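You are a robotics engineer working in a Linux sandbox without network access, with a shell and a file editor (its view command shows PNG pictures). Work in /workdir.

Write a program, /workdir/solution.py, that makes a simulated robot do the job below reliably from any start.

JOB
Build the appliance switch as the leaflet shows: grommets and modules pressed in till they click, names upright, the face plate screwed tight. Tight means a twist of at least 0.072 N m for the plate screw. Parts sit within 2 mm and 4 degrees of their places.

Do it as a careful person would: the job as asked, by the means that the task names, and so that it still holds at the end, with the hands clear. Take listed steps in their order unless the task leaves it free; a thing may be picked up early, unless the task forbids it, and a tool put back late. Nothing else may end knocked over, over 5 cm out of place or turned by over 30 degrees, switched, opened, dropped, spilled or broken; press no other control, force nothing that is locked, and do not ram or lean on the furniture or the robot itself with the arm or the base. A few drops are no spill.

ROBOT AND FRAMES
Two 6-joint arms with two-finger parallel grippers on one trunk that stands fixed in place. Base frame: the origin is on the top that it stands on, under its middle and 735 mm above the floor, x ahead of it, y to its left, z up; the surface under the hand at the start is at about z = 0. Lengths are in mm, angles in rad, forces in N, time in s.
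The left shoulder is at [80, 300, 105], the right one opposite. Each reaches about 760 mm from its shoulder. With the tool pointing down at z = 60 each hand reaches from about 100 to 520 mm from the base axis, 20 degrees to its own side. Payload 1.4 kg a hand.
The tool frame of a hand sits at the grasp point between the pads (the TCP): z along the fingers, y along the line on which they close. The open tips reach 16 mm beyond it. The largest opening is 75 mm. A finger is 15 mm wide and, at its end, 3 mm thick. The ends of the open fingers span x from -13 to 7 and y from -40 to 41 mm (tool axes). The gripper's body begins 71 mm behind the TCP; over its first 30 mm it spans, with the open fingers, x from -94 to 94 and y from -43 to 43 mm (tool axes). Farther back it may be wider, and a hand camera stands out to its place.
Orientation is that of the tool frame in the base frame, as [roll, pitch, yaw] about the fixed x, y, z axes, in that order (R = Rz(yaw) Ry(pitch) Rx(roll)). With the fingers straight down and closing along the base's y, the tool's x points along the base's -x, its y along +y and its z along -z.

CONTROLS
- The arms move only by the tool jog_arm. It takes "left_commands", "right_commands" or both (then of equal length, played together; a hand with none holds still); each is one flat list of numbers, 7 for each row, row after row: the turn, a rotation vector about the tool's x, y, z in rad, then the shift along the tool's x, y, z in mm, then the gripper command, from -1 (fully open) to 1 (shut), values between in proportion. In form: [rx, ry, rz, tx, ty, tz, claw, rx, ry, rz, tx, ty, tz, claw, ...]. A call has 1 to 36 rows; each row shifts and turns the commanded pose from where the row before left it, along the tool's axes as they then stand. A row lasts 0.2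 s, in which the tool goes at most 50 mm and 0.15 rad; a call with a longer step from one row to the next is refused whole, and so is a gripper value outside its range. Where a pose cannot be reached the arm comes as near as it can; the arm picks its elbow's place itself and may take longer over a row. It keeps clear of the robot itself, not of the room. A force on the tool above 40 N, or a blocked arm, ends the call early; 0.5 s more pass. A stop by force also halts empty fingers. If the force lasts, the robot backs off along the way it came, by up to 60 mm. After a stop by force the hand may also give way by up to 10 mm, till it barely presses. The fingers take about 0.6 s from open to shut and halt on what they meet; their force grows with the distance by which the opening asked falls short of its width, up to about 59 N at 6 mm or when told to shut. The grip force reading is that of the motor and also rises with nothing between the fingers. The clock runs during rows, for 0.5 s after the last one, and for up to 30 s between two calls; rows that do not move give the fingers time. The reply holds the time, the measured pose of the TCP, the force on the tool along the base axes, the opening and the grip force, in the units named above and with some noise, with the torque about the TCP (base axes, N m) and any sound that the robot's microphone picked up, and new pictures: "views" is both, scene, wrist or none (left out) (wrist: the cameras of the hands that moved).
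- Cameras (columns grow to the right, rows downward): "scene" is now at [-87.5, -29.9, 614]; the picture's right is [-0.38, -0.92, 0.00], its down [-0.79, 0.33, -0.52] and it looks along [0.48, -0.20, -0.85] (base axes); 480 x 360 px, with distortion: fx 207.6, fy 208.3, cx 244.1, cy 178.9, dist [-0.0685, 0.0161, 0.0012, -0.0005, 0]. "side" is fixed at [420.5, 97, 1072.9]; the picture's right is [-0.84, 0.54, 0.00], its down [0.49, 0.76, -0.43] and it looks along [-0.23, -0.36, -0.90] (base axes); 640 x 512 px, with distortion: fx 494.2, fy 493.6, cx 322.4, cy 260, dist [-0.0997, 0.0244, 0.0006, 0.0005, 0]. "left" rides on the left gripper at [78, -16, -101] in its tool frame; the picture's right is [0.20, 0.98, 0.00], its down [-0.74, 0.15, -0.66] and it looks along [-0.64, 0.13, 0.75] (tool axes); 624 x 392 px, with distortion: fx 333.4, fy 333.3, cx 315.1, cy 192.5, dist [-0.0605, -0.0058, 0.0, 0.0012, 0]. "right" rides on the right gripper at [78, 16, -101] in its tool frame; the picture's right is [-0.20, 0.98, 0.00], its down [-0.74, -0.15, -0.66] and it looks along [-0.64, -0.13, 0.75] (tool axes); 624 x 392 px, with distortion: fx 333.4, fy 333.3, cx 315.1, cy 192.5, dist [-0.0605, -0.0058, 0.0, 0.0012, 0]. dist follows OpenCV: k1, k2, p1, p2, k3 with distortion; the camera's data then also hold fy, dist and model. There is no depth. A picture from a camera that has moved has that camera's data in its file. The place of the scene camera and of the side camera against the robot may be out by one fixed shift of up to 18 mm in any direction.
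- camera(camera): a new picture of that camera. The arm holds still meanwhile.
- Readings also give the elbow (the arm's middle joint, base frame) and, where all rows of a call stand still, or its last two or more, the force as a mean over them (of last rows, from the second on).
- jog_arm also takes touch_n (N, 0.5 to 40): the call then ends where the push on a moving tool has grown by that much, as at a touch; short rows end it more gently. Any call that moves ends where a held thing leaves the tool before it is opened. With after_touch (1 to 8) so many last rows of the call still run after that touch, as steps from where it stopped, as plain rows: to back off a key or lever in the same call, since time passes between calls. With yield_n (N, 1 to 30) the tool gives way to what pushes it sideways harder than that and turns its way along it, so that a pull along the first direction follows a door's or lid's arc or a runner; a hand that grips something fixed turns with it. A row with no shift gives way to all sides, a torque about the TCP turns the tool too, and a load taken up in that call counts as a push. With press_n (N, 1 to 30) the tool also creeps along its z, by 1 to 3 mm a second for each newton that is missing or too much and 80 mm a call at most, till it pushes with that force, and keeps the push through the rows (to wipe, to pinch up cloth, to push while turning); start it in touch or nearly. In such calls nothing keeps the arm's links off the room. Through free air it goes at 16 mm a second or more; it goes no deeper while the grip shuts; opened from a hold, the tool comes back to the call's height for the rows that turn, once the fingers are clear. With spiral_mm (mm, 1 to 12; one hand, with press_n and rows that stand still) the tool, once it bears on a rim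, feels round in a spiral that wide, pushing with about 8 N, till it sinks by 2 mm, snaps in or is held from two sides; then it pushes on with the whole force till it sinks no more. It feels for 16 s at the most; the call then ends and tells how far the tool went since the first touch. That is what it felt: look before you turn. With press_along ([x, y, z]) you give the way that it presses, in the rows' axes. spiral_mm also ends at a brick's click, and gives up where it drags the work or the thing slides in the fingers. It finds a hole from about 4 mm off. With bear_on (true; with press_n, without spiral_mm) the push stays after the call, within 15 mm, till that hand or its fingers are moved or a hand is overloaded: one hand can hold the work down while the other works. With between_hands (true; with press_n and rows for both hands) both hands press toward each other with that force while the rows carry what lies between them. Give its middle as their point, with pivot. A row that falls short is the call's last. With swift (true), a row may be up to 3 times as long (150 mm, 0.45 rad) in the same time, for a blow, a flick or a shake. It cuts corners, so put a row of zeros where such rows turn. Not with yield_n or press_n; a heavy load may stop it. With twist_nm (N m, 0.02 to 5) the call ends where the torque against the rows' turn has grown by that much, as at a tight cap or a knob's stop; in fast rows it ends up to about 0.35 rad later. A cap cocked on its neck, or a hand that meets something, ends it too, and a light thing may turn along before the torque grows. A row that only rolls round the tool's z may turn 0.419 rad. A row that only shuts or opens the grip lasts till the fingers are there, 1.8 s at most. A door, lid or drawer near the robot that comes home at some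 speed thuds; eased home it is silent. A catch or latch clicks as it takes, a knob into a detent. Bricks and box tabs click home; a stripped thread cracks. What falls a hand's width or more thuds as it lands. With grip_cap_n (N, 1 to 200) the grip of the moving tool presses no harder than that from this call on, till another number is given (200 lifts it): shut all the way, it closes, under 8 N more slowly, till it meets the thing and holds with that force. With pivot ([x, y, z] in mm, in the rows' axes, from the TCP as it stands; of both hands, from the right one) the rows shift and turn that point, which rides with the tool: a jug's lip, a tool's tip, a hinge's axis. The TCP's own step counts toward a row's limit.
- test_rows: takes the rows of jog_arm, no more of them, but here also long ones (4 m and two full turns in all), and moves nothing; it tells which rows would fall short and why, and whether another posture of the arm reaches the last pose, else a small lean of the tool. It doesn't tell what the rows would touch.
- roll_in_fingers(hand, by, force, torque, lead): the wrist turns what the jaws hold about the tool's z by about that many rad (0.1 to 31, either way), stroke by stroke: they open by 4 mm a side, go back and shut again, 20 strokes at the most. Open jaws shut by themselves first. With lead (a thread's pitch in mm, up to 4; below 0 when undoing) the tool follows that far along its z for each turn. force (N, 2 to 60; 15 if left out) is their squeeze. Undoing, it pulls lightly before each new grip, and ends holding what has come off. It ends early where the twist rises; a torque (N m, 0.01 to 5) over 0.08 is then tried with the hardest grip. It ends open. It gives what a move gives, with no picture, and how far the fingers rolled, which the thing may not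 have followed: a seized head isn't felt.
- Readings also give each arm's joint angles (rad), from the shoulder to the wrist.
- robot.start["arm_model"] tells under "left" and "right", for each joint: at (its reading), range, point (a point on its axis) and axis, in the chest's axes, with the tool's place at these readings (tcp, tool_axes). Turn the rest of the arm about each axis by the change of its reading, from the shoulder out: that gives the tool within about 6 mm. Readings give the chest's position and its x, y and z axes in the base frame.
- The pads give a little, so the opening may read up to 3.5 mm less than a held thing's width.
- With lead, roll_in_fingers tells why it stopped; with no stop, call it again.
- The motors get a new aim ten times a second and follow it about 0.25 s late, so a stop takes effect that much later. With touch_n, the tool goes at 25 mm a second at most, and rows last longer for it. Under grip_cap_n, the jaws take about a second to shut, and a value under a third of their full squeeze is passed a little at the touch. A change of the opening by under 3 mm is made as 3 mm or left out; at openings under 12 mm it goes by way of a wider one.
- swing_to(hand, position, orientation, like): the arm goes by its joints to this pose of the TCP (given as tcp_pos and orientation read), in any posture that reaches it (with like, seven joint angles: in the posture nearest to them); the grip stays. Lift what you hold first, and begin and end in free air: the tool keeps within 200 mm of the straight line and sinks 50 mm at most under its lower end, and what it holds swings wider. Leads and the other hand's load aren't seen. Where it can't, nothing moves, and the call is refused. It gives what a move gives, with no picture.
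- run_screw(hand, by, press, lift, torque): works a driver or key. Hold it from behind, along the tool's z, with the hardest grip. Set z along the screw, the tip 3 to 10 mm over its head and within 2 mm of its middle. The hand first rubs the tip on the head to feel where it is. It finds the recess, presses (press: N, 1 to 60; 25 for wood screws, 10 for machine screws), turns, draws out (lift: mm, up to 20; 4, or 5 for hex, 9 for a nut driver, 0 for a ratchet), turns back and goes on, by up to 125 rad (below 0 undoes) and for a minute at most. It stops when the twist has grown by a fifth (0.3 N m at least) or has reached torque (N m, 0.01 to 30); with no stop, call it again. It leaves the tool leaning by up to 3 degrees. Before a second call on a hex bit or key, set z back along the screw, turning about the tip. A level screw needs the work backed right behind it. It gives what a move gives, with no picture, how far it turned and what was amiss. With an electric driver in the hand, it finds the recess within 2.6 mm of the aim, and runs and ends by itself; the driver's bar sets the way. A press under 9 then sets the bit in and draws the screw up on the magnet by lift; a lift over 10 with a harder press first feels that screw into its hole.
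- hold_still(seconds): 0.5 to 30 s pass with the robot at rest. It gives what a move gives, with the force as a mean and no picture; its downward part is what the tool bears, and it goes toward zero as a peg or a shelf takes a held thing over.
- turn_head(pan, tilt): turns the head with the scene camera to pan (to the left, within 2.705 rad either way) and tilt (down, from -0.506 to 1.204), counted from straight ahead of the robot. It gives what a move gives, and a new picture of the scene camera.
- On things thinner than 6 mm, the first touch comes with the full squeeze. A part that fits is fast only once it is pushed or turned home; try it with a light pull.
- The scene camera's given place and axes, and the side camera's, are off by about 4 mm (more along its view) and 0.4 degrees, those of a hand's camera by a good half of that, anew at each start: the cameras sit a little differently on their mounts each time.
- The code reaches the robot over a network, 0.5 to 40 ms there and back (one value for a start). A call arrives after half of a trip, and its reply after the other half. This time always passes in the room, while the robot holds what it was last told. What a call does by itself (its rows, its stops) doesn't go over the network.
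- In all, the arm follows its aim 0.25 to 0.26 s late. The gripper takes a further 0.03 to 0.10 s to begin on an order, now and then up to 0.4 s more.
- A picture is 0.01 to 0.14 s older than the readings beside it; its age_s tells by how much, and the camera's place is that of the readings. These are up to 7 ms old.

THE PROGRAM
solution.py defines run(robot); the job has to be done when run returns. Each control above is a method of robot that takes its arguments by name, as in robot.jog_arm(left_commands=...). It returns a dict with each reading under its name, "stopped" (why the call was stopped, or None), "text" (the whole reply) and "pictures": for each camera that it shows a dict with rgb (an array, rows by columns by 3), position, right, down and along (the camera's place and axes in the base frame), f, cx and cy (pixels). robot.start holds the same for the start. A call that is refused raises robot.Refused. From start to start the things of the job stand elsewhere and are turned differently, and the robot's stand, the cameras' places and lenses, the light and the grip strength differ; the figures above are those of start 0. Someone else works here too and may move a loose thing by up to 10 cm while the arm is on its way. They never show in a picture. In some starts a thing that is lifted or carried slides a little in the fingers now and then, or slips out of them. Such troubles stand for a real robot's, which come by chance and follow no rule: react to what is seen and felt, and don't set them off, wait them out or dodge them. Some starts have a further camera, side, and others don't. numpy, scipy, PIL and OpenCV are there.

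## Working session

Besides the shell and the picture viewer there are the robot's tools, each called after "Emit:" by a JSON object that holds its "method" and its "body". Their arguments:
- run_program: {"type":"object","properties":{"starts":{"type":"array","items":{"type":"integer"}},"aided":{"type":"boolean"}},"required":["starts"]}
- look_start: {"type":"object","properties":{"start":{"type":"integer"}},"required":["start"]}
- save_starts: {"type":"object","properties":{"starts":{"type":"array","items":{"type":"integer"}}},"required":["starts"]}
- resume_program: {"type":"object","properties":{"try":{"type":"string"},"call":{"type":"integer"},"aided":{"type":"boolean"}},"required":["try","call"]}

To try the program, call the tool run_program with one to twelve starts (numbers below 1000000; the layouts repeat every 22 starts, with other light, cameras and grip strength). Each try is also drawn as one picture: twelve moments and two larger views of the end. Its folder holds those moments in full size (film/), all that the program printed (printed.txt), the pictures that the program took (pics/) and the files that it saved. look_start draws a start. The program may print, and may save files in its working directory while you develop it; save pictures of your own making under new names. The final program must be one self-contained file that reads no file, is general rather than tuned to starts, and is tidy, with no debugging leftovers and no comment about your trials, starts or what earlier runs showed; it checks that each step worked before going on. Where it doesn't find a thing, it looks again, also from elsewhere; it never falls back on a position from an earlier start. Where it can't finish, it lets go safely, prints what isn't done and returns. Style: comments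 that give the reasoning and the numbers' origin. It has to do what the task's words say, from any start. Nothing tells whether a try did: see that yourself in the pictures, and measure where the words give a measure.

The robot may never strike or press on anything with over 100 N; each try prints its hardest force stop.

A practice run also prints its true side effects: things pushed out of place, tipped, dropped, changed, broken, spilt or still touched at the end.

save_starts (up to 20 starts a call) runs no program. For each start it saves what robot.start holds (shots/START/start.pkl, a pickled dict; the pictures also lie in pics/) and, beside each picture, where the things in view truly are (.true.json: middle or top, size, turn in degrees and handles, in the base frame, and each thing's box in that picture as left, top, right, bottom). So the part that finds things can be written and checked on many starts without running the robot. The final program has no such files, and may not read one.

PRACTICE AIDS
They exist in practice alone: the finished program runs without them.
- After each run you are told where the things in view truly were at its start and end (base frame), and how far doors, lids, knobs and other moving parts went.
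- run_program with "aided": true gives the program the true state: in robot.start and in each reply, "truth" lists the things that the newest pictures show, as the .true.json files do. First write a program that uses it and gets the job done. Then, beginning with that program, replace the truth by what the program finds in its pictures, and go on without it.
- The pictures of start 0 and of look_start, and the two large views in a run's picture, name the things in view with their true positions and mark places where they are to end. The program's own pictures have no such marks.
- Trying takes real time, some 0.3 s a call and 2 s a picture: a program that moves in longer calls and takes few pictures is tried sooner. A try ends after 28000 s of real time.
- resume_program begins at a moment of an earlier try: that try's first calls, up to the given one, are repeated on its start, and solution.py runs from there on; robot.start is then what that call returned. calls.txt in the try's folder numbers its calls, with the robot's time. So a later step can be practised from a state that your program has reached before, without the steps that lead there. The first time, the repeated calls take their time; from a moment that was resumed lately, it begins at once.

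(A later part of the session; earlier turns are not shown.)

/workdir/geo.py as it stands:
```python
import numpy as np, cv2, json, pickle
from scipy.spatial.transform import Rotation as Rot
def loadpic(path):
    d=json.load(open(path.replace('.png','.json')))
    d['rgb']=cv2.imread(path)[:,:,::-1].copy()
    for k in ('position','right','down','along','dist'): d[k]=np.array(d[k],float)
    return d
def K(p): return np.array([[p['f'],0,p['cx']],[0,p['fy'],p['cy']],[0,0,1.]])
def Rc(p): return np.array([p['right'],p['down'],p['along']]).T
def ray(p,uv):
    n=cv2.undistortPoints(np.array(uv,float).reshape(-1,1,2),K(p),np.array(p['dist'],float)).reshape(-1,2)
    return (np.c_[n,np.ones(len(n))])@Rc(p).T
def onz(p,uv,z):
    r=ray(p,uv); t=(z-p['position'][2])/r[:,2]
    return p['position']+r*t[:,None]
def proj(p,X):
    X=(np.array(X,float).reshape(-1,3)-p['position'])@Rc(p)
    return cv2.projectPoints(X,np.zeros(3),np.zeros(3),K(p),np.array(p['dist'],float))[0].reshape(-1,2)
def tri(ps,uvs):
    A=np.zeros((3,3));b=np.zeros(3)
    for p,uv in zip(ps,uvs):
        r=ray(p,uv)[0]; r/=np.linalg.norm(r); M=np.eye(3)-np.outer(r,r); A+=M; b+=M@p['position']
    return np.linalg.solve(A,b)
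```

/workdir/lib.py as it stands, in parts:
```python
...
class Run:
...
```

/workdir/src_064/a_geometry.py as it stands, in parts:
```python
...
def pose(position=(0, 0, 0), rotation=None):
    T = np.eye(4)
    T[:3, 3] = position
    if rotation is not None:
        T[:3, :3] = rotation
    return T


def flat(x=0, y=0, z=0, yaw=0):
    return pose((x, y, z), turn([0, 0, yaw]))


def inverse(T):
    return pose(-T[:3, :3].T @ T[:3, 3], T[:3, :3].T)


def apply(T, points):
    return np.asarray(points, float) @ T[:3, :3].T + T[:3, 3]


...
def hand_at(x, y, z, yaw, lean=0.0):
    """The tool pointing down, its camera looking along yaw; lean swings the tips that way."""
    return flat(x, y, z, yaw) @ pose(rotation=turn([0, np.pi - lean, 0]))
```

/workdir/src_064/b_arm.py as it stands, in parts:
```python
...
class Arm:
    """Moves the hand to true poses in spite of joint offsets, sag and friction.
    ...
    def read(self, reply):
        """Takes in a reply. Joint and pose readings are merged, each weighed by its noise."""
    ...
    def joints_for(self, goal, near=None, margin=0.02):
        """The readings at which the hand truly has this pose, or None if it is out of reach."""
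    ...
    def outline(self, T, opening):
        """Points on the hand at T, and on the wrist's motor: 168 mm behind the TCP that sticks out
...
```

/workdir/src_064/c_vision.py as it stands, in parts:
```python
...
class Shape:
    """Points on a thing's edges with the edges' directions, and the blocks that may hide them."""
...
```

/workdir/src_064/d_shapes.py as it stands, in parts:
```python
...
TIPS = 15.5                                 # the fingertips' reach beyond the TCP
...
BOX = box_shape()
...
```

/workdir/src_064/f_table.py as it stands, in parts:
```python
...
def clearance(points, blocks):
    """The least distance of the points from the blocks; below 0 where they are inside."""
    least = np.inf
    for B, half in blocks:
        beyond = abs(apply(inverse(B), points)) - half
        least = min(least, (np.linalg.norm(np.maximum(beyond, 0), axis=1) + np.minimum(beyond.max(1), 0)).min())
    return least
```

Emit:
{"method": "run_program", "body": {"starts": [143,148,149,150,151,152], "aided": true}}

```text
start 143: the program ran to its end; ended at 747 s after 431 calls; force stops 0; side effects: none; picture: runs/064_start143/film.png
truly, at the start (base frame, mm): grid yoke middle [187.0, -98.0, 22.0], turned -90.0 degrees; grid yoke middle [265.0, -99.0, 22.0], turned -90.0 degrees; face plate middle [392.0, -100.0, 22.0], turned -90.0 degrees; cable grommet middle [352.0, -447.0, 8.0], turned -85.0 degrees; cable grommet middle [392.0, -528.0, 8.0], turned -83.0 degrees; oven switch module middle [307.0, -511.0, 17.0], turned -77.0 degrees; hob switch module middle [256.0, -575.0, 17.0], turned -85.0 degrees; hood switch module middle [393.0, -592.0, 17.0], turned -103.0 degrees; boiling tap switch module middle [182.0, -467.0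, 17.0], turned -78.0 degrees; fridge switch module middle [208.0, -647.0, 17.0], turned -94.0 degrees; freezer switch module middle [335.0, -571.0, 17.0], turned -101.0 degrees; dishwasher switch module middle [220.0, -517.0, 17.0], turned -80.0 degrees; wine cooler switch module middle [272.0, -445.0, 17.0], turned -82.0 degrees; leg socket middle [356.0, 243.0, 28.0], turned -90.0 degrees; levelling foot middle [465.0, 243.0, 21.0], turned -90.0 degrees; socket block middle [310.0, 243.0, 9.0], turned -90.0 degrees
truly, at the end (base frame, mm): grid yoke middle [187.0, -98.0, 22.0], turned -90.0 degrees; grid yoke middle [265.0, -99.0, 22.0], turned -90.0 degrees; face plate middle [392.0, -100.0, 22.0], turned -90.0 degrees; cable grommet middle [352.0, -447.0, 8.0], turned -86.0 degrees; cable grommet middle [392.0, -528.0, 8.0], turned -83.0 degrees; oven switch module middle [307.0, -512.0, 17.0], turned -80.0 degrees; hob switch module middle [309.0, -481.0, 17.0], turned 105.0 degrees; hood switch module middle [393.0, -592.0, 17.0], turned -103.0 degrees; boiling tap switch module middle [65.0, -485.0, 17.0], turned -42.0 degrees; fridge switch module middle [208.0, -647.0, 17.0], turned -94.0 degrees; freezer switch module middle [140.0, -555.0, 17.0], turned 13.0 degrees; dishwasher switch module middle [220.0, -517.0, 17.0], turned -80.0 degrees; wine cooler switch module middle [70.0, -603.0, 17.0], turned -175.0 degrees; plate screw middle [442.0, -521.0, 21.0], turned -115.0 degrees; leg socket middle [356.0, 243.0, 28.0], turned -90.0 degrees; levelling foot middle [465.0, 243.0, 21.0], turned -90.0 degrees
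tap module: test drop
hob module: test drop
hob module: the fallen module is not where it was seen
wine module: test drop
freezer module: test drop
The switch is built.

start 148: the program ran to its end; ended at 231 s after 607 calls; force stops 3, the hardest at 46 N; side effects: none; picture: runs/064_start148/film.png
truly, at the start (base frame, mm): grid yoke middle [179.0, -84.0, 22.0], turned -92.0 degrees; grid yoke middle [257.0, -87.0, 22.0], turned -92.0 degrees; face plate middle [384.0, -91.0, 22.0], turned -92.0 degrees; cable grommet middle [386.0, -453.0, 8.0], turned -100.0 degrees; cable grommet middle [390.0, -513.0, 8.0], turned -90.0 degrees; oven switch module middle [295.0, -518.0, 17.0], turned -82.0 degrees; hob switch module middle [177.0, -494.0, 17.0], turned -55.0 degrees; hood switch module middle [197.0, -561.0, 17.0], turned -85.0 degrees; boiling tap switch module middle [186.0, -401.0, 17.0], turned -68.0 degrees; fridge switch module middle [375.0, -611.0, 17.0], turned -79.0 degrees; freezer switch module middle [382.0, -559.0, 17.0], turned -92.0 degrees; dishwasher switch module middle [256.0, -467.0, 17.0], turned -77.0 degrees; wine cooler switch module middle [328.0, -472.0, 17.0], turned -102.0 degrees; leg socket middle [356.0, 243.0, 28.0], turned -90.0 degrees; levelling foot middle [465.0, 243.0, 21.0], turned -90.0 degrees; socket block middle [310.0, 243.0, 9.0], turned -90.0 degrees
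truly, at the end (base frame, mm): grid yoke middle [179.0, -84.0, 22.0], turned -92.0 degrees; grid yoke middle [257.0, -87.0, 22.0], turned -92.0 degrees; face plate middle [384.0, -91.0, 22.0], turned -92.0 degrees; cable grommet middle [386.0, -453.0, 8.0], turned -100.0 degrees; cable grommet middle [390.0, -513.0, 8.0], turned -90.0 degrees; oven switch module middle [295.0, -518.0, 17.0], turned -82.0 degrees; hob switch module middle [177.0, -494.0, 17.0], turned -55.0 degrees; hood switch module middle [197.0, -561.0, 17.0], turned -85.0 degrees; boiling tap switch module middle [198.0, -291.0, 12.0], turned -176.0 degrees; fridge switch module middle [375.0, -611.0, 17.0], turned -79.0 degrees; freezer switch module middle [382.0, -559.0, 17.0], turned -92.0 degrees; dishwasher switch module middle [256.0, -467.0, 17.0], turned -77.0 degrees; wine cooler switch module middle [328.0, -472.0, 17.0], turned -102.0 degrees; leg socket middle [356.0, 243.0, 28.0], turned -90.0 degrees; levelling foot middle [465.0, 243.0, 21.0], turned -90.0 degrees; socket block middle [310.0, 243.0, 9.0], turned -90.0 degrees
tap module: test drop
tap module: stopped in row 8 (right hand): the force on the tool passed its limit at 43 N (the readings are from after the stop); the commanded pose is now the measured one
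tap module: stopped in row 7 (right hand): the force on the tool passed its limit at 45 N (the readings are from after the stop); the commanded pose is now the measured one
tap module: stopped in row 7 (right hand): the force on the tool passed its limit at 46 N (the readings are from after the stop); the commanded pose is now the measured one
given up tap module [('boiling', [198.0, -291.0, 12.0], -176.0, 86)]
quick end

start 149: the program ran to its end; ended at 750 s after 424 calls; force stops 0; side effects: none; picture: runs/064_start149/film.png
truly, at the start (base frame, mm): grid yoke middle [152.0, -59.0, 22.0], turned -100.0 degrees; grid yoke middle [229.0, -72.0, 22.0], turned -100.0 degrees; face plate middle [354.0, -93.0, 22.0], turned -100.0 degrees; cable grommet middle [290.0, -454.0, 8.0], turned -89.0 degrees; cable grommet middle [366.0, -451.0, 8.0], turned -103.0 degrees; oven switch module middle [297.0, -510.0, 17.0], turned -106.0 degrees; hob switch module middle [190.0, -555.0, 17.0], turned -92.0 degrees; hood switch module middle [402.0, -612.0, 17.0], turned -88.0 degrees; boiling tap switch module middle [183.0, -369.0, 17.0], turned -100.0 degrees; fridge switch module middle [160.0, -615.0, 17.0], turned -125.0 degrees; freezer switch module middle [412.0, -562.0, 17.0], turned -55.0 degrees; dishwasher switch module middle [184.0, -479.0, 17.0], turned -88.0 degrees; wine cooler switch module middle [201.0, -420.0, 17.0], turned -89.0 degrees; plate screw middle [500.0, -505.0, 21.0], turned -109.0 degrees; leg socket middle [356.0, 243.0, 28.0], turned -90.0 degrees; levelling foot middle [465.0, 243.0, 21.0], turned -90.0 degrees
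truly, at the end (base frame, mm): grid yoke middle [152.0, -59.0, 22.0], turned -100.0 degrees; grid yoke middle [229.0, -72.0, 22.0], turned -100.0 degrees; face plate middle [354.0, -93.0, 22.0], turned -100.0 degrees; cable grommet middle [305.0, -454.0, 8.0], turned -104.0 degrees; cable grommet middle [366.0, -451.0, 8.0], turned -103.0 degrees; oven switch module middle [325.0, -529.0, 17.0], turned -89.0 degrees; hob switch module middle [243.0, -550.0, 17.0], turned 28.0 degrees; hood switch module middle [402.0, -612.0, 17.0], turned -88.0 degrees; boiling tap switch module middle [77.0, -530.0, 17.0], turned -176.0 degrees; fridge switch module middle [160.0, -615.0, 17.0], turned -125.0 degrees; freezer switch module middle [216.0, -410.0, 17.0], turned -91.0 degrees; dishwasher switch module middle [164.0, -478.0, 17.0], turned -81.0 degrees; wine cooler switch module middle [84.0, -599.0, 17.0], turned -178.0 degrees; leg socket middle [356.0, 243.0, 28.0], turned -90.0 degrees; levelling foot middle [465.0, 243.0, 21.0], turned -90.0 degrees; socket block middle [310.0, 243.0, 9.0], turned -90.0 degrees
truly, parts that move: way bar (green end pushed in: it drives in; red: o slides from -5 (shut) to 5 (open) mm: 5 at the start, 5 to 5 on the way, 5 at the end
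tap module: test drop
hob module: test drop
wine module: test drop
freezer module: test drop
The switch is built.

start 150: the program ran to its end; ended at 1130 s after 613 calls; force stops 0; side effects: none; picture: runs/064_start150/film.png
truly, at the start (base frame, mm): grid yoke middle [191.0, -99.0, 22.0], turned -91.0 degrees; grid yoke middle [269.0, -100.0, 22.0], turned -91.0 degrees; face plate middle [396.0, -102.0, 22.0], turned -91.0 degrees; cable grommet middle [385.0, -457.0, 8.0], turned -93.0 degrees; cable grommet middle [399.0, -515.0, 8.0], turned -61.0 degrees; oven switch module middle [334.0, -508.0, 17.0], turned -105.0 degrees; hob switch module middle [178.0, -585.0, 17.0], turned -53.0 degrees; hood switch module middle [411.0, -567.0, 17.0], turned -98.0 degrees; boiling tap switch module middle [160.0, -353.0, 17.0], turned -103.0 degrees; fridge switch module middle [253.0, -623.0, 17.0], turned -80.0 degrees; freezer switch module middle [400.0, -612.0, 17.0], turned -97.0 degrees; dishwasher switch module middle [196.0, -409.0, 17.0], turned -119.0 degrees; wine cooler switch module middle [290.0, -456.0, 17.0], turned -69.0 degrees; plate screw middle [458.0, -495.0, 21.0], turned -96.0 degrees; leg socket middle [356.0, 243.0, 28.0], turned -90.0 degrees; levelling foot middle [465.0, 243.0, 21.0], turned -90.0 degrees
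truly, at the end (base frame, mm): grid yoke middle [191.0, -99.0, 22.0], turned -91.0 degrees; grid yoke middle [269.0, -100.0, 22.0], turned -91.0 degrees; face plate middle [396.0, -102.0, 22.0], turned -91.0 degrees; cable grommet middle [386.0, -457.0, 8.0], turned -94.0 degrees; cable grommet middle [399.0, -515.0, 8.0], turned -61.0 degrees; oven switch module middle [334.0, -508.0, 17.0], turned -105.0 degrees; hob switch module middle [155.0, -542.0, 17.0], turned 29.0 degrees; hood switch module middle [411.0, -567.0, 17.0], turned -98.0 degrees; boiling tap switch module middle [47.0, -494.0, 17.0], turned 1.0 degrees; fridge switch module middle [253.0, -623.0, 17.0], turned -80.0 degrees; freezer switch module middle [375.0, -414.0, 21.0], turned 95.0 degrees; dishwasher switch module middle [170.0, -427.0, 17.0], turned -133.0 degrees; wine cooler switch module middle [46.0, -604.0, 17.0], turned 2.0 degrees; leg socket middle [356.0, 243.0, 28.0], turned -90.0 degrees; levelling foot middle [465.0, 243.0, 21.0], turned -90.0 degrees; socket block middle [310.0, 243.0, 9.0], turned -90.0 degrees
truly, parts that move: way bar (green end pushed in: it drives in; red: o slides from -5 (shut) to 5 (open) mm: 5 at the start, 5 to 5 on the way, 5 at the end; electric cross screwdriver shaft turns from 0 (shut) to 360 (open) degrees: -0 at the start, -0 to -0 on the way, -0 at the end
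tap module: test drop
hob module: test drop
hob module: the fallen module is not where it was seen
wine module: test drop
freezer module: test drop
freezer module: the module is not where it was seen
freezer module: no module is to be found
freezer module: no module is to be found
given up freezer module [('freezer', [375.0, -414.0, 21.0], 95.0, 82)]
quick end

start 151: the program ran to its end; ended at 397 s after 166 calls; force stops 0; side effects: none; picture: runs/064_start151/film.png
truly, at the start (base frame, mm): grid yoke middle [182.0, -102.0, 22.0], turned -90.0 degrees; grid yoke middle [260.0, -102.0, 22.0], turned -90.0 degrees; face plate middle [387.0, -103.0, 22.0], turned -90.0 degrees; cable grommet middle [354.0, -448.0, 8.0], turned -115.0 degrees; cable grommet middle [384.0, -521.0, 8.0], turned -107.0 degrees; oven switch module middle [296.0, -503.0, 17.0], turned -90.0 degrees; hob switch module middle [134.0, -477.0, 17.0], turned -61.0 degrees; hood switch module middle [319.0, -669.0, 17.0], turned -72.0 degrees; boiling tap switch module middle [181.0, -356.0, 17.0], turned -62.0 degrees; fridge switch module middle [197.0, -620.0, 17.0], turned -92.0 degrees; freezer switch module middle [364.0, -597.0, 17.0], turned -55.0 degrees; dishwasher switch module middle [299.0, -581.0, 17.0], turned -74.0 degrees; wine cooler switch module middle [225.0, -445.0, 17.0], turned -124.0 degrees; leg socket middle [356.0, 243.0, 28.0], turned -90.0 degrees; levelling foot middle [465.0, 243.0, 21.0], turned -90.0 degrees; socket block middle [310.0, 243.0, 9.0], turned -90.0 degrees
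truly, at the end (base frame, mm): grid yoke middle [182.0, -102.0, 22.0], turned -90.0 degrees; grid yoke middle [260.0, -102.0, 22.0], turned -90.0 degrees; face plate middle [387.0, -103.0, 22.0], turned -90.0 degrees; cable grommet middle [354.0, -448.0, 8.0], turned -115.0 degrees; cable grommet middle [384.0, -521.0, 8.0], turned -107.0 degrees; oven switch module middle [296.0, -503.0, 17.0], turned -90.0 degrees; hob switch module middle [134.0, -477.0, 17.0], turned -61.0 degrees; hood switch module middle [319.0, -669.0, 17.0], turned -72.0 degrees; boiling tap switch module middle [133.0, -244.0, 12.0], turned -140.0 degrees; fridge switch module middle [197.0, -620.0, 17.0], turned -92.0 degrees; freezer switch module middle [364.0, -597.0, 17.0], turned -55.0 degrees; dishwasher switch module middle [299.0, -581.0, 17.0], turned -74.0 degrees; wine cooler switch module middle [225.0, -445.0, 17.0], turned -124.0 degrees; leg socket middle [356.0, 243.0, 28.0], turned -90.0 degrees; levelling foot middle [465.0, 243.0, 21.0], turned -90.0 degrees; socket block middle [310.0, 243.0, 9.0], turned -90.0 degrees
tap module: test drop
tap module: no module is to be found
tap module: no module is to be found
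tap module: no module is to be found
given up tap module [('boiling', [133.0, -244.0, 12.0], -140.0, 86)]
quick end

start 152: the program ran to its end; ended at 432 s after 257 calls; force stops 0; side effects: none; picture: runs/064_start152/film.png
truly, at the start (base frame, mm): grid yoke middle [175.0, -88.0, 22.0], turned -90.0 degrees; grid yoke middle [253.0, -89.0, 22.0], turned -90.0 degrees; face plate middle [380.0, -90.0, 22.0], turned -90.0 degrees; cable grommet middle [429.0, -449.0, 8.0], turned -112.0 degrees; cable grommet middle [425.0, -506.0, 8.0], turned -115.0 degrees; oven switch module middle [187.0, -419.0, 17.0], turned -90.0 degrees; hob switch module middle [182.0, -543.0, 17.0], turned -102.0 degrees; hood switch module middle [302.0, -652.0, 17.0], turned -104.0 degrees; boiling tap switch module middle [233.0, -470.0, 17.0], turned -90.0 degrees; fridge switch module middle [143.0, -593.0, 17.0], turned -107.0 degrees; freezer switch module middle [308.0, -516.0, 17.0], turned -104.0 degrees; dishwasher switch module middle [117.0, -418.0, 17.0], turned -105.0 degrees; wine cooler switch module middle [305.0, -440.0, 17.0], turned -94.0 degrees; leg socket middle [356.0, 243.0, 28.0], turned -90.0 degrees; levelling foot middle [465.0, 243.0, 21.0], turned -90.0 degrees; socket block middle [310.0, 243.0, 9.0], turned -90.0 degrees
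truly, at the end (base frame, mm): grid yoke middle [323.0, -295.0, 52.0], turned -90.0 degrees; grid yoke middle [387.0, -295.0, 52.0], turned -90.0 degrees; face plate middle [380.0, -90.0, 22.0], turned -90.0 degrees; cable grommet middle [367.0, -267.0, 23.0], turned -168.0 degrees; cable grommet middle [367.0, -323.0, 23.0], turned -22.0 degrees; oven switch module middle [187.0, -419.0, 17.0], turned -90.0 degrees; hob switch module middle [182.0, -543.0, 17.0], turned -102.0 degrees; hood switch module middle [302.0, -652.0, 17.0], turned -104.0 degrees; boiling tap switch module middle [388.0, -336.0, 56.0], turned -91.0 degrees; fridge switch module middle [143.0, -593.0, 17.0], turned -107.0 degrees; freezer switch module middle [308.0, -516.0, 17.0], turned -104.0 degrees; dishwasher switch module middle [117.0, -418.0, 17.0], turned -105.0 degrees; wine cooler switch module middle [305.0, -440.0, 17.0], turned -94.0 degrees; leg socket middle [356.0, 243.0, 28.0], turned -90.0 degrees; levelling foot middle [465.0, 243.0, 21.0], turned -90.0 degrees; socket block middle [310.0, 243.0, 9.0], turned -90.0 degrees
truly, parts that move: way bar (green end pushed in: it drives in; red: o slides from -5 (shut) to 5 (open) mm: 5 at the start, 5 to 5 on the way, 5 at the end; electric cross screwdriver shaft turns from 0 (shut) to 360 (open) degrees: -0 at the start, -0 to -0 on the way, -0 at the end
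The switch is built.
```

```bash
cd /workdir && grep -v '^      ' runs/064_start148/notes.txt | cut -c1-230 | tail -60; tail -30 runs/064_start148/calls.txt | cut -c1-200
```

```text
[20 v7 39s]   calibrate off [  0.    -2.63   7.98   2.1  -14.84   4.6 ] box [ 352.8 -292.8    0.     0.     0.     8.4] mount [ 1.9 -4.3  0.1 -2.6  2.6  1.6] 9
[36 v15 79s]   survey 
[36 v15 79s] == tap module call 36
[36 v15 79s]   seek 0 [ 182.4 -401.4   -0.2] 23 []
[37 v15 79s]   plan_grasp [ 182. -401.   -0.] yaw -67 z [ 0. -0. -1.] aside 0 open 52 room 21.8
[39 v16 83s]   confirm module 0.96/1.0 [ 0.3 -0.6  0.5  0.6  1.8 -5.8] [0.61 0.46 0.04]
[40 v16 83s]   plan_grasp [ 183. -402.    0.] yaw -67 z [ 0. -0. -1.] aside 0 open 52 room 22.3
[42 v17 84s]   confirm module 0.89/1.0 [0.4 0.9 0.2 6.5 7.8 2.4] [0.87 0.68 0.04]
[45 v18 87s]   confirm module 0.86/1.0 [-0.3  0.3  0.2  8.8 10.2 -4.2] [0.83 0.67 0.03]
[46 v18 88s]   shut_on 37.00 58.50 held [-1.3 -0.  37. ] off -0.56
[49 v19 90s]   find_held 0.89 n1 [-0.4 -0.2 -0.2 11.6 -1.1  2. ] 37.00
[49 v19 90s]   pick done
[51 v19 94s]   DROP 0.03 [ 196. -391.   83.] 0.39 0.00
[52 v19 95s]   !! line_up test drop
[53 v19 96s]   sits False 0.89/1.0 [0.4 0.9 0.2 6.5 7.8 2.4]
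[55 v20 98s]    scan 2 [] of 8
[57 v21 103s]    scan 7 [] of 8
[59 v22 109s]    scan 7 [(0, array([ 188., -292.,   -3.]), 0.96)] of 8
[61 v23 116s]    scan 7 [(0, array([ 188., -292.,   -3.]), 0.96), (1, array([ 193., -476.,   -3.]), 0.79)] of 8
[63 v24 120s]    scan 7 [(0, array([ 188., -292.,   -3.]), 0.96), (1, array([ 193., -476.,   -3.]), 0.79)] of 8
[65 v25 126s]    scan 7 [(0, array([ 188., -292.,   -3.]), 0.96), (1, array([ 193., -476.,   -3.]), 0.79)] of 8
[67 v26 132s]    scan 7 [(0, array([ 188., -292.,   -3.]), 0.96), (1, array([ 193., -476.,   -3.]), 0.79)] of 8
[69 v27 135s]    scan 7 [(0, array([ 188., -292.,   -3.]), 0.96), (1, array([ 193., -476.,   -3.]), 0.79)] of 8
[71 v28 142s]    scan 7 [(0, array([ 188., -292.,   -3.]), 0.96), (1, array([ 193., -476.,   -3.]), 0.79)] of 8
[73 v29 149s]    scan 7 [(0, array([ 188., -292.,   -3.]), 0.96), (1, array([ 193., -476.,   -3.]), 0.79)] of 8
[75 v30 154s]    scan 7 [(0, array([ 188., -292.,   -3.]), 0.96), (1, array([ 193., -476.,   -3.]), 0.79)] of 8
[77 v31 158s]    scan 7 [(0, array([ 188., -292.,   -3.]), 0.96), (1, array([ 193., -476.,   -3.]), 0.79)] of 8
[79 v32 162s]    scan 7 [(0, array([ 188., -292.,   -3.]), 0.96), (1, array([ 193., -476.,   -3.]), 0.79)] of 8
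[81 v33 168s]    scan 7 [(0, array([ 187., -291.,   -2.]), 0.96), (1, array([ 193., -476.,   -3.]), 0.79)] of 8
[81 v33 168s]   seek 1 [ 186.8 -291.3   -1.6] -85 [('boiling', [198.0, -291.0, 12.0], -176.0, 86)]
[150 v33 168s]   plan_grasp [ 187. -291.   -2.] yaw 5 z [-0.   -0.39 -0.92] aside 0 open 52 room 1.7
[152 v34 179s]   confirm fallen module 0.96/1.0 [ -0.7   0.6   1.3   2.6 -13.5  -2.4] 
[237 v34 179s]   plan_grasp [ 186. -291.   -0.] yaw 4 z [-0.   -0.39 -0.92] aside 0 open 52 room 3.0
[239 v35 185s]   confirm fallen module 0.90/1.0 [ -0.1  -0.2  -0.2  -3.5 -10.3  -2. ] 
[241 v35 189s]   !! send stopped in row 8 (right hand): the force on the tool passed its limit at 43 N (the readings are from after the stop); the commanded pose is now the me
[244 v35 192s]   seek 1 [ 186.  -290.9   -0.5] -86 [('boiling', [198.0, -291.0, 12.0], -176.0, 86)]
[329 v35 192s]   plan_grasp [ 186. -291.   -0.] yaw 4 z [-0.   -0.39 -0.92] aside 0 open 52 room 2.8
[331 v36 198s]   confirm fallen module 0.96/1.0 [  0.3  -0.2   0.2   1.5 -15.1   6.2] 
[416 v36 198s]   plan_grasp [ 186. -291.   -0.] yaw 5 z [-0.   -0.39 -0.92] aside 0 open 52 room 3.0
[418 v37 203s]   confirm fallen module 0.90/1.0 [-0.3 -0.4  0.2  3.8 -9.2 -2.6] 
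[420 v37 207s]   !! send stopped in row 7 (right hand): the force on the tool passed its limit at 45 N (the readings are from after the stop); the commanded pose is now the me
[423 v37 210s]   seek 1 [ 186.  -291.5   -0. ] -85 [('boiling', [198.0, -291.0, 12.0], -176.0, 86)]
[510 v37 210s]   plan_grasp [ 186. -291.   -0.] yaw 5 z [-0.   -0.39 -0.92] aside 0 open 52 room 3.2
[512 v38 217s]   confirm fallen module 0.98/1.0 [ 0.   0.6 -0.1  7.7 -8.3  2.6] 
[597 v38 217s]   plan_grasp [ 186. -291.   -0.] yaw 5 z [-0.   -0.39 -0.92] aside 0 open 52 room 3.1
[599 v39 222s]   confirm fallen module 0.92/1.0 [-0.   0.2 -0.1  8.6 -9.1  3. ] 
[601 v39 226s]   !! send stopped in row 7 (right hand): the force on the tool passed its limit at 46 N (the readings are from after the stop); the commanded pose is now the me
[604 v39 228s] GIVEN UP tap module: given up
578 219.0 s test_rows
579 219.0 s test_rows
580 219.1 s test_rows
581 219.1 s test_rows
582 219.2 s test_rows
583 219.2 s test_rows
584 219.2 s test_rows
585 219.3 s test_rows
586 219.3 s test_rows
587 219.3 s test_rows
588 219.4 s test_rows
589 219.4 s test_rows
590 219.5 s test_rows
591 219.5 s test_rows
592 219.5 s test_rows
593 219.6 s test_rows
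594 219.8 s test_rows
595 219.8 s test_rows
596 219.9 s test_rows
597 219.9 s test_rows
598 221.9 s jog_arm
599 221.9 s camera
600 223.6 s jog_arm
601 225.5 s jog_arm
602 226.6 s jog_arm
603 227.7 s jog_arm
604 228.4 s swing_to
605 229.6 s jog_arm
606 230.5 s jog_arm
607 231.2 s swing_to
```

View /workdir/runs/064_start148/film.png

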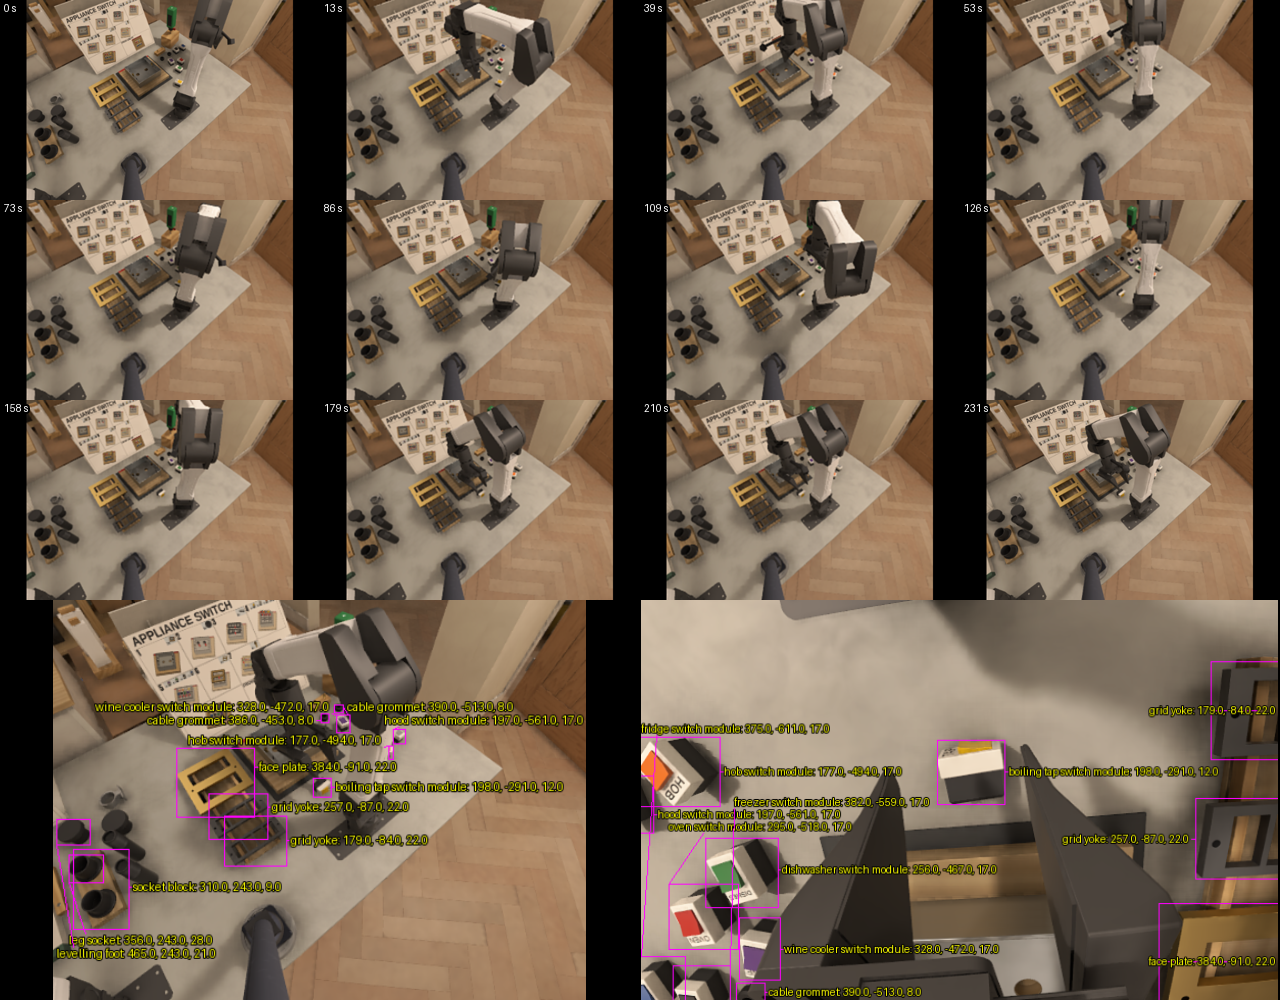

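```bash
cd /workdir && cat > t129.py <<'E'
from lib import *
r=Run('064_start148')
class R: start=r.start
arm=Arm(R,'right'); S=pickle.loads(pickle.load(open(r.d+'/states.pkl','rb'))['tap module']); arm.offsets=S['arm']['offsets']; box=S['eye']['box']
work=Shape((BOX,box))
for n in (238,239,240,241,242):
    name,k,rep=r.log[n-1]
    if 'right_joint angles' in rep:
        arm.read(rep); T=arm.tool; P=arm.outline(T,52)
        c=[clearance(p[None],work.blocks) for p in P]; i=np.argmin(c)
        print(n,name,T[:3,3],T[:3,0],T[:3,2],'clear',min(c),apply(inverse(T),P[i]),P[i],rep['right_ft_force'],rep['right_torque'],arm.q,'tips',apply(T,(0,0,TIPS)))
print(arm.chain.limits)
th=flat(186,-291,0,np.radians(4-90))
for side in (-1,1):
  for lean in (-.6,-.5,-.4,-.25,.2,.3,.4,.5,.6):
    T=th@hand_at(0,0,6,side*np.pi/2,lean)@pose((0,0,-TIPS))
    print(side,lean,T[:3,2],clearance(arm.outline(T,52),work.blocks),arm.joints_for(T))
E
python t129.py; grep -h plan_grasp runs/05[3-9]_start*/notes.txt runs/060*/notes.txt 2>/dev/null | awk '{print $NF}' | sort -n | head -20 | tr '\n' ' '; grep -h plan_grasp runs/05[3-9]_start*/notes.txt | wc -l
```

```text
238 jog_arm [ 191.46 -289.45   47.38] [-0.92 -0.07  0.39] [-0.39 -0.03 -0.92] clear 12.901615403133771 [-65.56 -49.51 -51.61] [ 275.46 -332.56   69.72] [-0.4, -0.2, 1.7] [-0.01, 0.1, 0.0] [0.08 0.09 2.2  1.25 1.59 0.  ] tips [ 185.46 -289.98   33.1 ]
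240 jog_arm [ 192.31 -290.03   42.76] [-0.92 -0.07  0.38] [-0.38 -0.03 -0.92] clear 8.28922864635216 [-70.  -51.5 -56.4] [ 282.3  -334.83   67.81] [-0.8, 0.5, 24.1] [0.14, -2.14, 0.12] [ 0.08  0.09  2.21  1.23  1.58 -0.01] tips [ 186.36 -290.46   28.45]
241 jog_arm [ 184.5  -290.02   54.54] [-0.88 -0.07  0.47] [-0.47 -0.03 -0.88] clear 13.659316884043541 [-70.  -51.5 -56.4] [ 276.44 -334.72   71.31] [-0.1, -1.1, 5.1] [0.17, -0.36, -0.04] [ 0.08  0.13  2.17  1.32  1.58 -0.01] tips [ 177.27 -290.46   40.84]
242 jog_arm [ 184.93 -290.18   54.89] [-0.88 -0.07  0.47] [-0.47 -0.03 -0.88] clear 13.891644479658291 [-70.  -51.5 -56.4] [ 276.79 -335.01   71.78] [-1.8, 0.2, -1.3] [0.02, 0.07, 0.03] [ 0.07  0.13  2.17  1.32  1.58 -0.01] tips [ 177.72 -290.61   41.17]
[[-2.58  3.02]
 [-1.54  2.06]
 [ 0.03  3.05]
 [-1.54  1.54]
 [ 0.03  3.11]
 [-2.06  2.06]]
-1 -0.6 [ 0.56  0.04 -0.83] 59.78711139595333 None
-1 -0.5 [ 0.48  0.03 -0.88] 59.458575494602485 None
-1 -0.4 [ 0.39  0.03 -0.92] 59.185177206111405 None
-1 -0.25 [ 0.25  0.02 -0.97] 57.754312065196046 None
-1 0.2 [-0.2  -0.01 -0.98] 10.315479249785948 None
-1 0.3 [-0.29 -0.02 -0.96] -0.7933203830152351 None
-1 0.4 [-0.39 -0.03 -0.92] -0.5848734321077629 None
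-1 0.5 [-0.48 -0.03 -0.88] -1.0874044865230346 None
-1 0.6 [-0.56 -0.04 -0.83] -1.8959290167915626 None
1 -0.6 [-0.56 -0.04 -0.83] -1.3979346849831167 [ 0.07  0.36  2.13  1.24  1.58 -0.  ]
1 -0.5 [-0.48 -0.03 -0.88] -1.1669600418248294 [ 0.07  0.25  2.19  1.19  1.59 -0.  ]
1 -0.4 [-0.39 -0.03 -0.92] -1.1417889280799542 [ 0.07  0.15  2.26  1.13  1.59 -0.  ]
1 -0.25 [-0.25 -0.02 -0.97] 6.954952308045645 [ 0.07 -0.02  2.35  1.06  1.59 -0.  ]
1 0.2 [ 0.2   0.01 -0.98] 45.52380885328016 [ 0.07 -0.59  2.63  0.89  1.59 -0.  ]
1 0.3 [ 0.29  0.02 -0.96] 49.70077762062504 [ 0.07 -0.73  2.69  0.88  1.59 -0.  ]
1 0.4 [ 0.39  0.03 -0.92] 53.14723261547976 [ 0.07 -0.88  2.74  0.88  1.59 -0.  ]
1 0.5 [ 0.48  0.03 -0.88] 55.965391586383866 [ 0.07 -1.05  2.79  0.89  1.59 -0.  ]
1 0.6 [ 0.56  0.04 -0.83] 58.215925204120374 [ 0.08 -1.23  2.84  0.93  1.59  0.  ]
-4.0 -4.0 -3.7 -3.5 -3.4 -3.3 -3.3 -3.3 -3.3 -3.3 -3.3 -3.2 -3.2 reach reach reach reach reach reach reach 1064
```

```bash
cd /workdir && grep -v '^      ' runs/064_start151/notes.txt | cut -c1-200 | sed -n 12,40p;  grep -v '^      ' runs/064_start150/notes.txt | grep -v scan | cut -c1-220 | tail -42
```

```text
[47 v19 84s]   pick done
[49 v19 88s]   DROP 0.33 [ 275. -349.   90.] 0.53 -0.60
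[50 v19 91s]   !! line_up test drop
[51 v19 91s]   sits False 0.92/1.0 [ 0.4  0.7  0.3 -7.5 -0.7  4.3]
[53 v20 95s]    scan 2 [] of 8
[55 v21 99s]    scan 3 [] of 8
[57 v22 106s]    scan 3 [] of 8
[59 v23 113s]    scan 4 [] of 8
[61 v24 116s]    scan 5 [] of 8
[63 v25 122s]    scan 6 [] of 8
[65 v26 126s]    scan 7 [] of 8
[67 v27 130s]    scan 7 [] of 8
[69 v28 137s]    scan 7 [] of 8
[71 v29 144s]    scan 7 [] of 8
[73 v30 150s]    scan 7 [] of 8
[75 v31 153s]    scan 7 [] of 8
[77 v32 158s]    scan 7 [] of 8
[79 v33 163s]    scan 7 [] of 8
[82 v34 175s]    scan 7 [(0, array([ 131., -239.,    0.]), 0.97)] of 8
[84 v35 180s]    scan 7 [(0, array([ 131., -239.,    0.]), 0.97)] of 8
[86 v36 185s]    scan 7 [(0, array([ 131., -239.,    0.]), 0.97)] of 8
[88 v37 189s]    scan 7 [(0, array([ 131., -239.,    0.]), 0.97)] of 8
[88 v37 189s]   !! seek no module is to be found
[89 v37 192s]   sits False 0.69/1.0 [-0.9  1.2  0.1 87.6 71.1 63.5]
[91 v38 197s]    scan 2 [] of 8
[93 v39 202s]    scan 3 [] of 8
[95 v40 208s]    scan 3 [] of 8
[97 v41 216s]    scan 4 [] of 8
[99 v42 219s]    scan 6 [] of 8
[428 v124 722s]   confirm fallen module 1.00/1.0 [ -0.5  -0.4   0.1 -24.5  32.8   0.4] 
[428 v124 722s]   plan_grasp [  78. -606.    2.] yaw -175 z [ 0.    0.48 -0.88] aside 0 open 52 room 4.6
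[430 v125 724s]   confirm fallen module 0.98/1.0 [ -0.2   0.3   0.4 -12.1  42.6 -15.7] 
[435 v126 728s]   confirm fallen module 0.97/1.0 [  0.8   0.2   0.8 -18.5  62.2   4.2] 
[436 v126 730s]   shut_on 37.10 54.40 held [ 4.  -0.  19.2] off 0.80
[439 v127 732s]   find_held 1.00 n1 [ -0.1  -2.5   0.7 -13.6   2.8  -3.4] 37.10
[439 v127 732s]   pick done
[439 v127 732s]   down at [  82. -604.   23.] tilt 1.35 tool z [ 0.74  0.05 -0.67] room 8.0
[446 v127 748s]   put_back done
[446 v127 748s]   sits False 1.00/0.6 [  2.4   0.1   0.7  -1.9 -13.7  -3.3]
[464 v136 796s]   seek 0 [  70.  -608.9    2.4] 95 []
[464 v136 796s]   plan_grasp [  70. -609.    2.] yaw 5 z [ 0. -0. -1.] aside 0 open 52 room 24.4
[466 v137 800s]   confirm module 0.96/1.0 [ -2.7   1.    1.8 -10.6  18.1 -20.4] [0.39 0.28 0.54]
[466 v137 800s]   plan_grasp [  68. -608.    4.] yaw 3 z [ 0. -0. -1.] aside 0 open 52 room 25.8
[468 v138 801s]   confirm module 0.98/1.0 [-0.2  0.2  1.  -9.7 15.4 -2.7] [0.36 0.26 0.51]
[471 v139 804s]   confirm module 0.92/1.0 [ 0.7 -0.2 -0.1 -6.3 16.   3.3] [0.36 0.26 0.51]
[472 v139 806s]   shut_on 37.10 54.10 held [-2.5 -0.  36.8] off -0.49
[475 v140 808s]   find_held 0.88 n1 [-0.4  0.4  0.1 13.5  4.6 11.1] 37.10
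[475 v140 808s]   pick done
[475 v140 808s] RECOVERED
[475 v140 808s]   down at [  68. -607.    5.] tilt 0.00 tool z [ 0.01  0.01 -1.  ] room 25.6
[482 v140 817s]   put_back done
[482 v140 817s] == freezer module call 482
[482 v140 817s]   seek 0 [ 422.3 -614.6   -0.2] -7 []
[482 v140 817s]   plan_grasp [ 422. -615.   -0.] yaw -97 z [ 0.  -0.1 -1. ] aside 0 open 52 room 21.2
[484 v141 824s]   confirm module 0.98/1.0 [ -0.2   1.4   3.  -11.7  -1.9  -1.4] [0.12 0.12 0.11]
[484 v141 824s]   plan_grasp [ 420. -615.    3.] yaw -97 z [ 0.  -0.1 -1. ] aside 0 open 52 room 24.0
[486 v142 825s]   confirm module 0.96/1.0 [  1.4   2.1   1.6 -16.5  -2.6  -6.7] [0.12 0.11 0.11]
[493 v143 832s]   confirm module 0.91/1.0 [  0.1   0.3   0.1 -20.7  -4.6   7.8] [0.12 0.12 0.12]
[496 v144 834s]   confirm module 0.89/1.0 [ -0.8  -0.2  -0.1 -17.8  -3.3  -4.5] [0.13 0.13 0.13]
[497 v144 836s]   shut_on 37.10 53.60 held [ 3.3  0.  37.1] off 0.63
[500 v145 838s]   find_held 0.81 n1 [  0.2   0.2   0.  -23.7 -14.6   2.9] 37.10
[500 v145 838s]   pick done
[502 v145 843s]   DROP 0.35 [ 268. -468.   85.] 0.43 0.00
[503 v145 845s]   !! line_up test drop
[504 v145 846s]   sits False 0.91/1.0 [  0.1   0.3   0.1 -20.7  -4.6   7.8]
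[541 v163 944s]   seek 0 [292.6 -52.4  -2.5] 179 [('freezer', [375.0, -414.0, 21.0], 95.0, 82)]
[541 v163 944s]   plan_grasp [293. -52.  -3.] yaw 89 z [ 0. -0. -1.] aside 0 open 52 room 19.5
[543 v164 948s]   !! confirm the module is not where it was seen
[578 v179 1038s]   !! seek no module is to be found
[611 v194 1127s]   !! seek no module is to be found
[612 v194 1130s] GIVEN UP freezer module: given up
```

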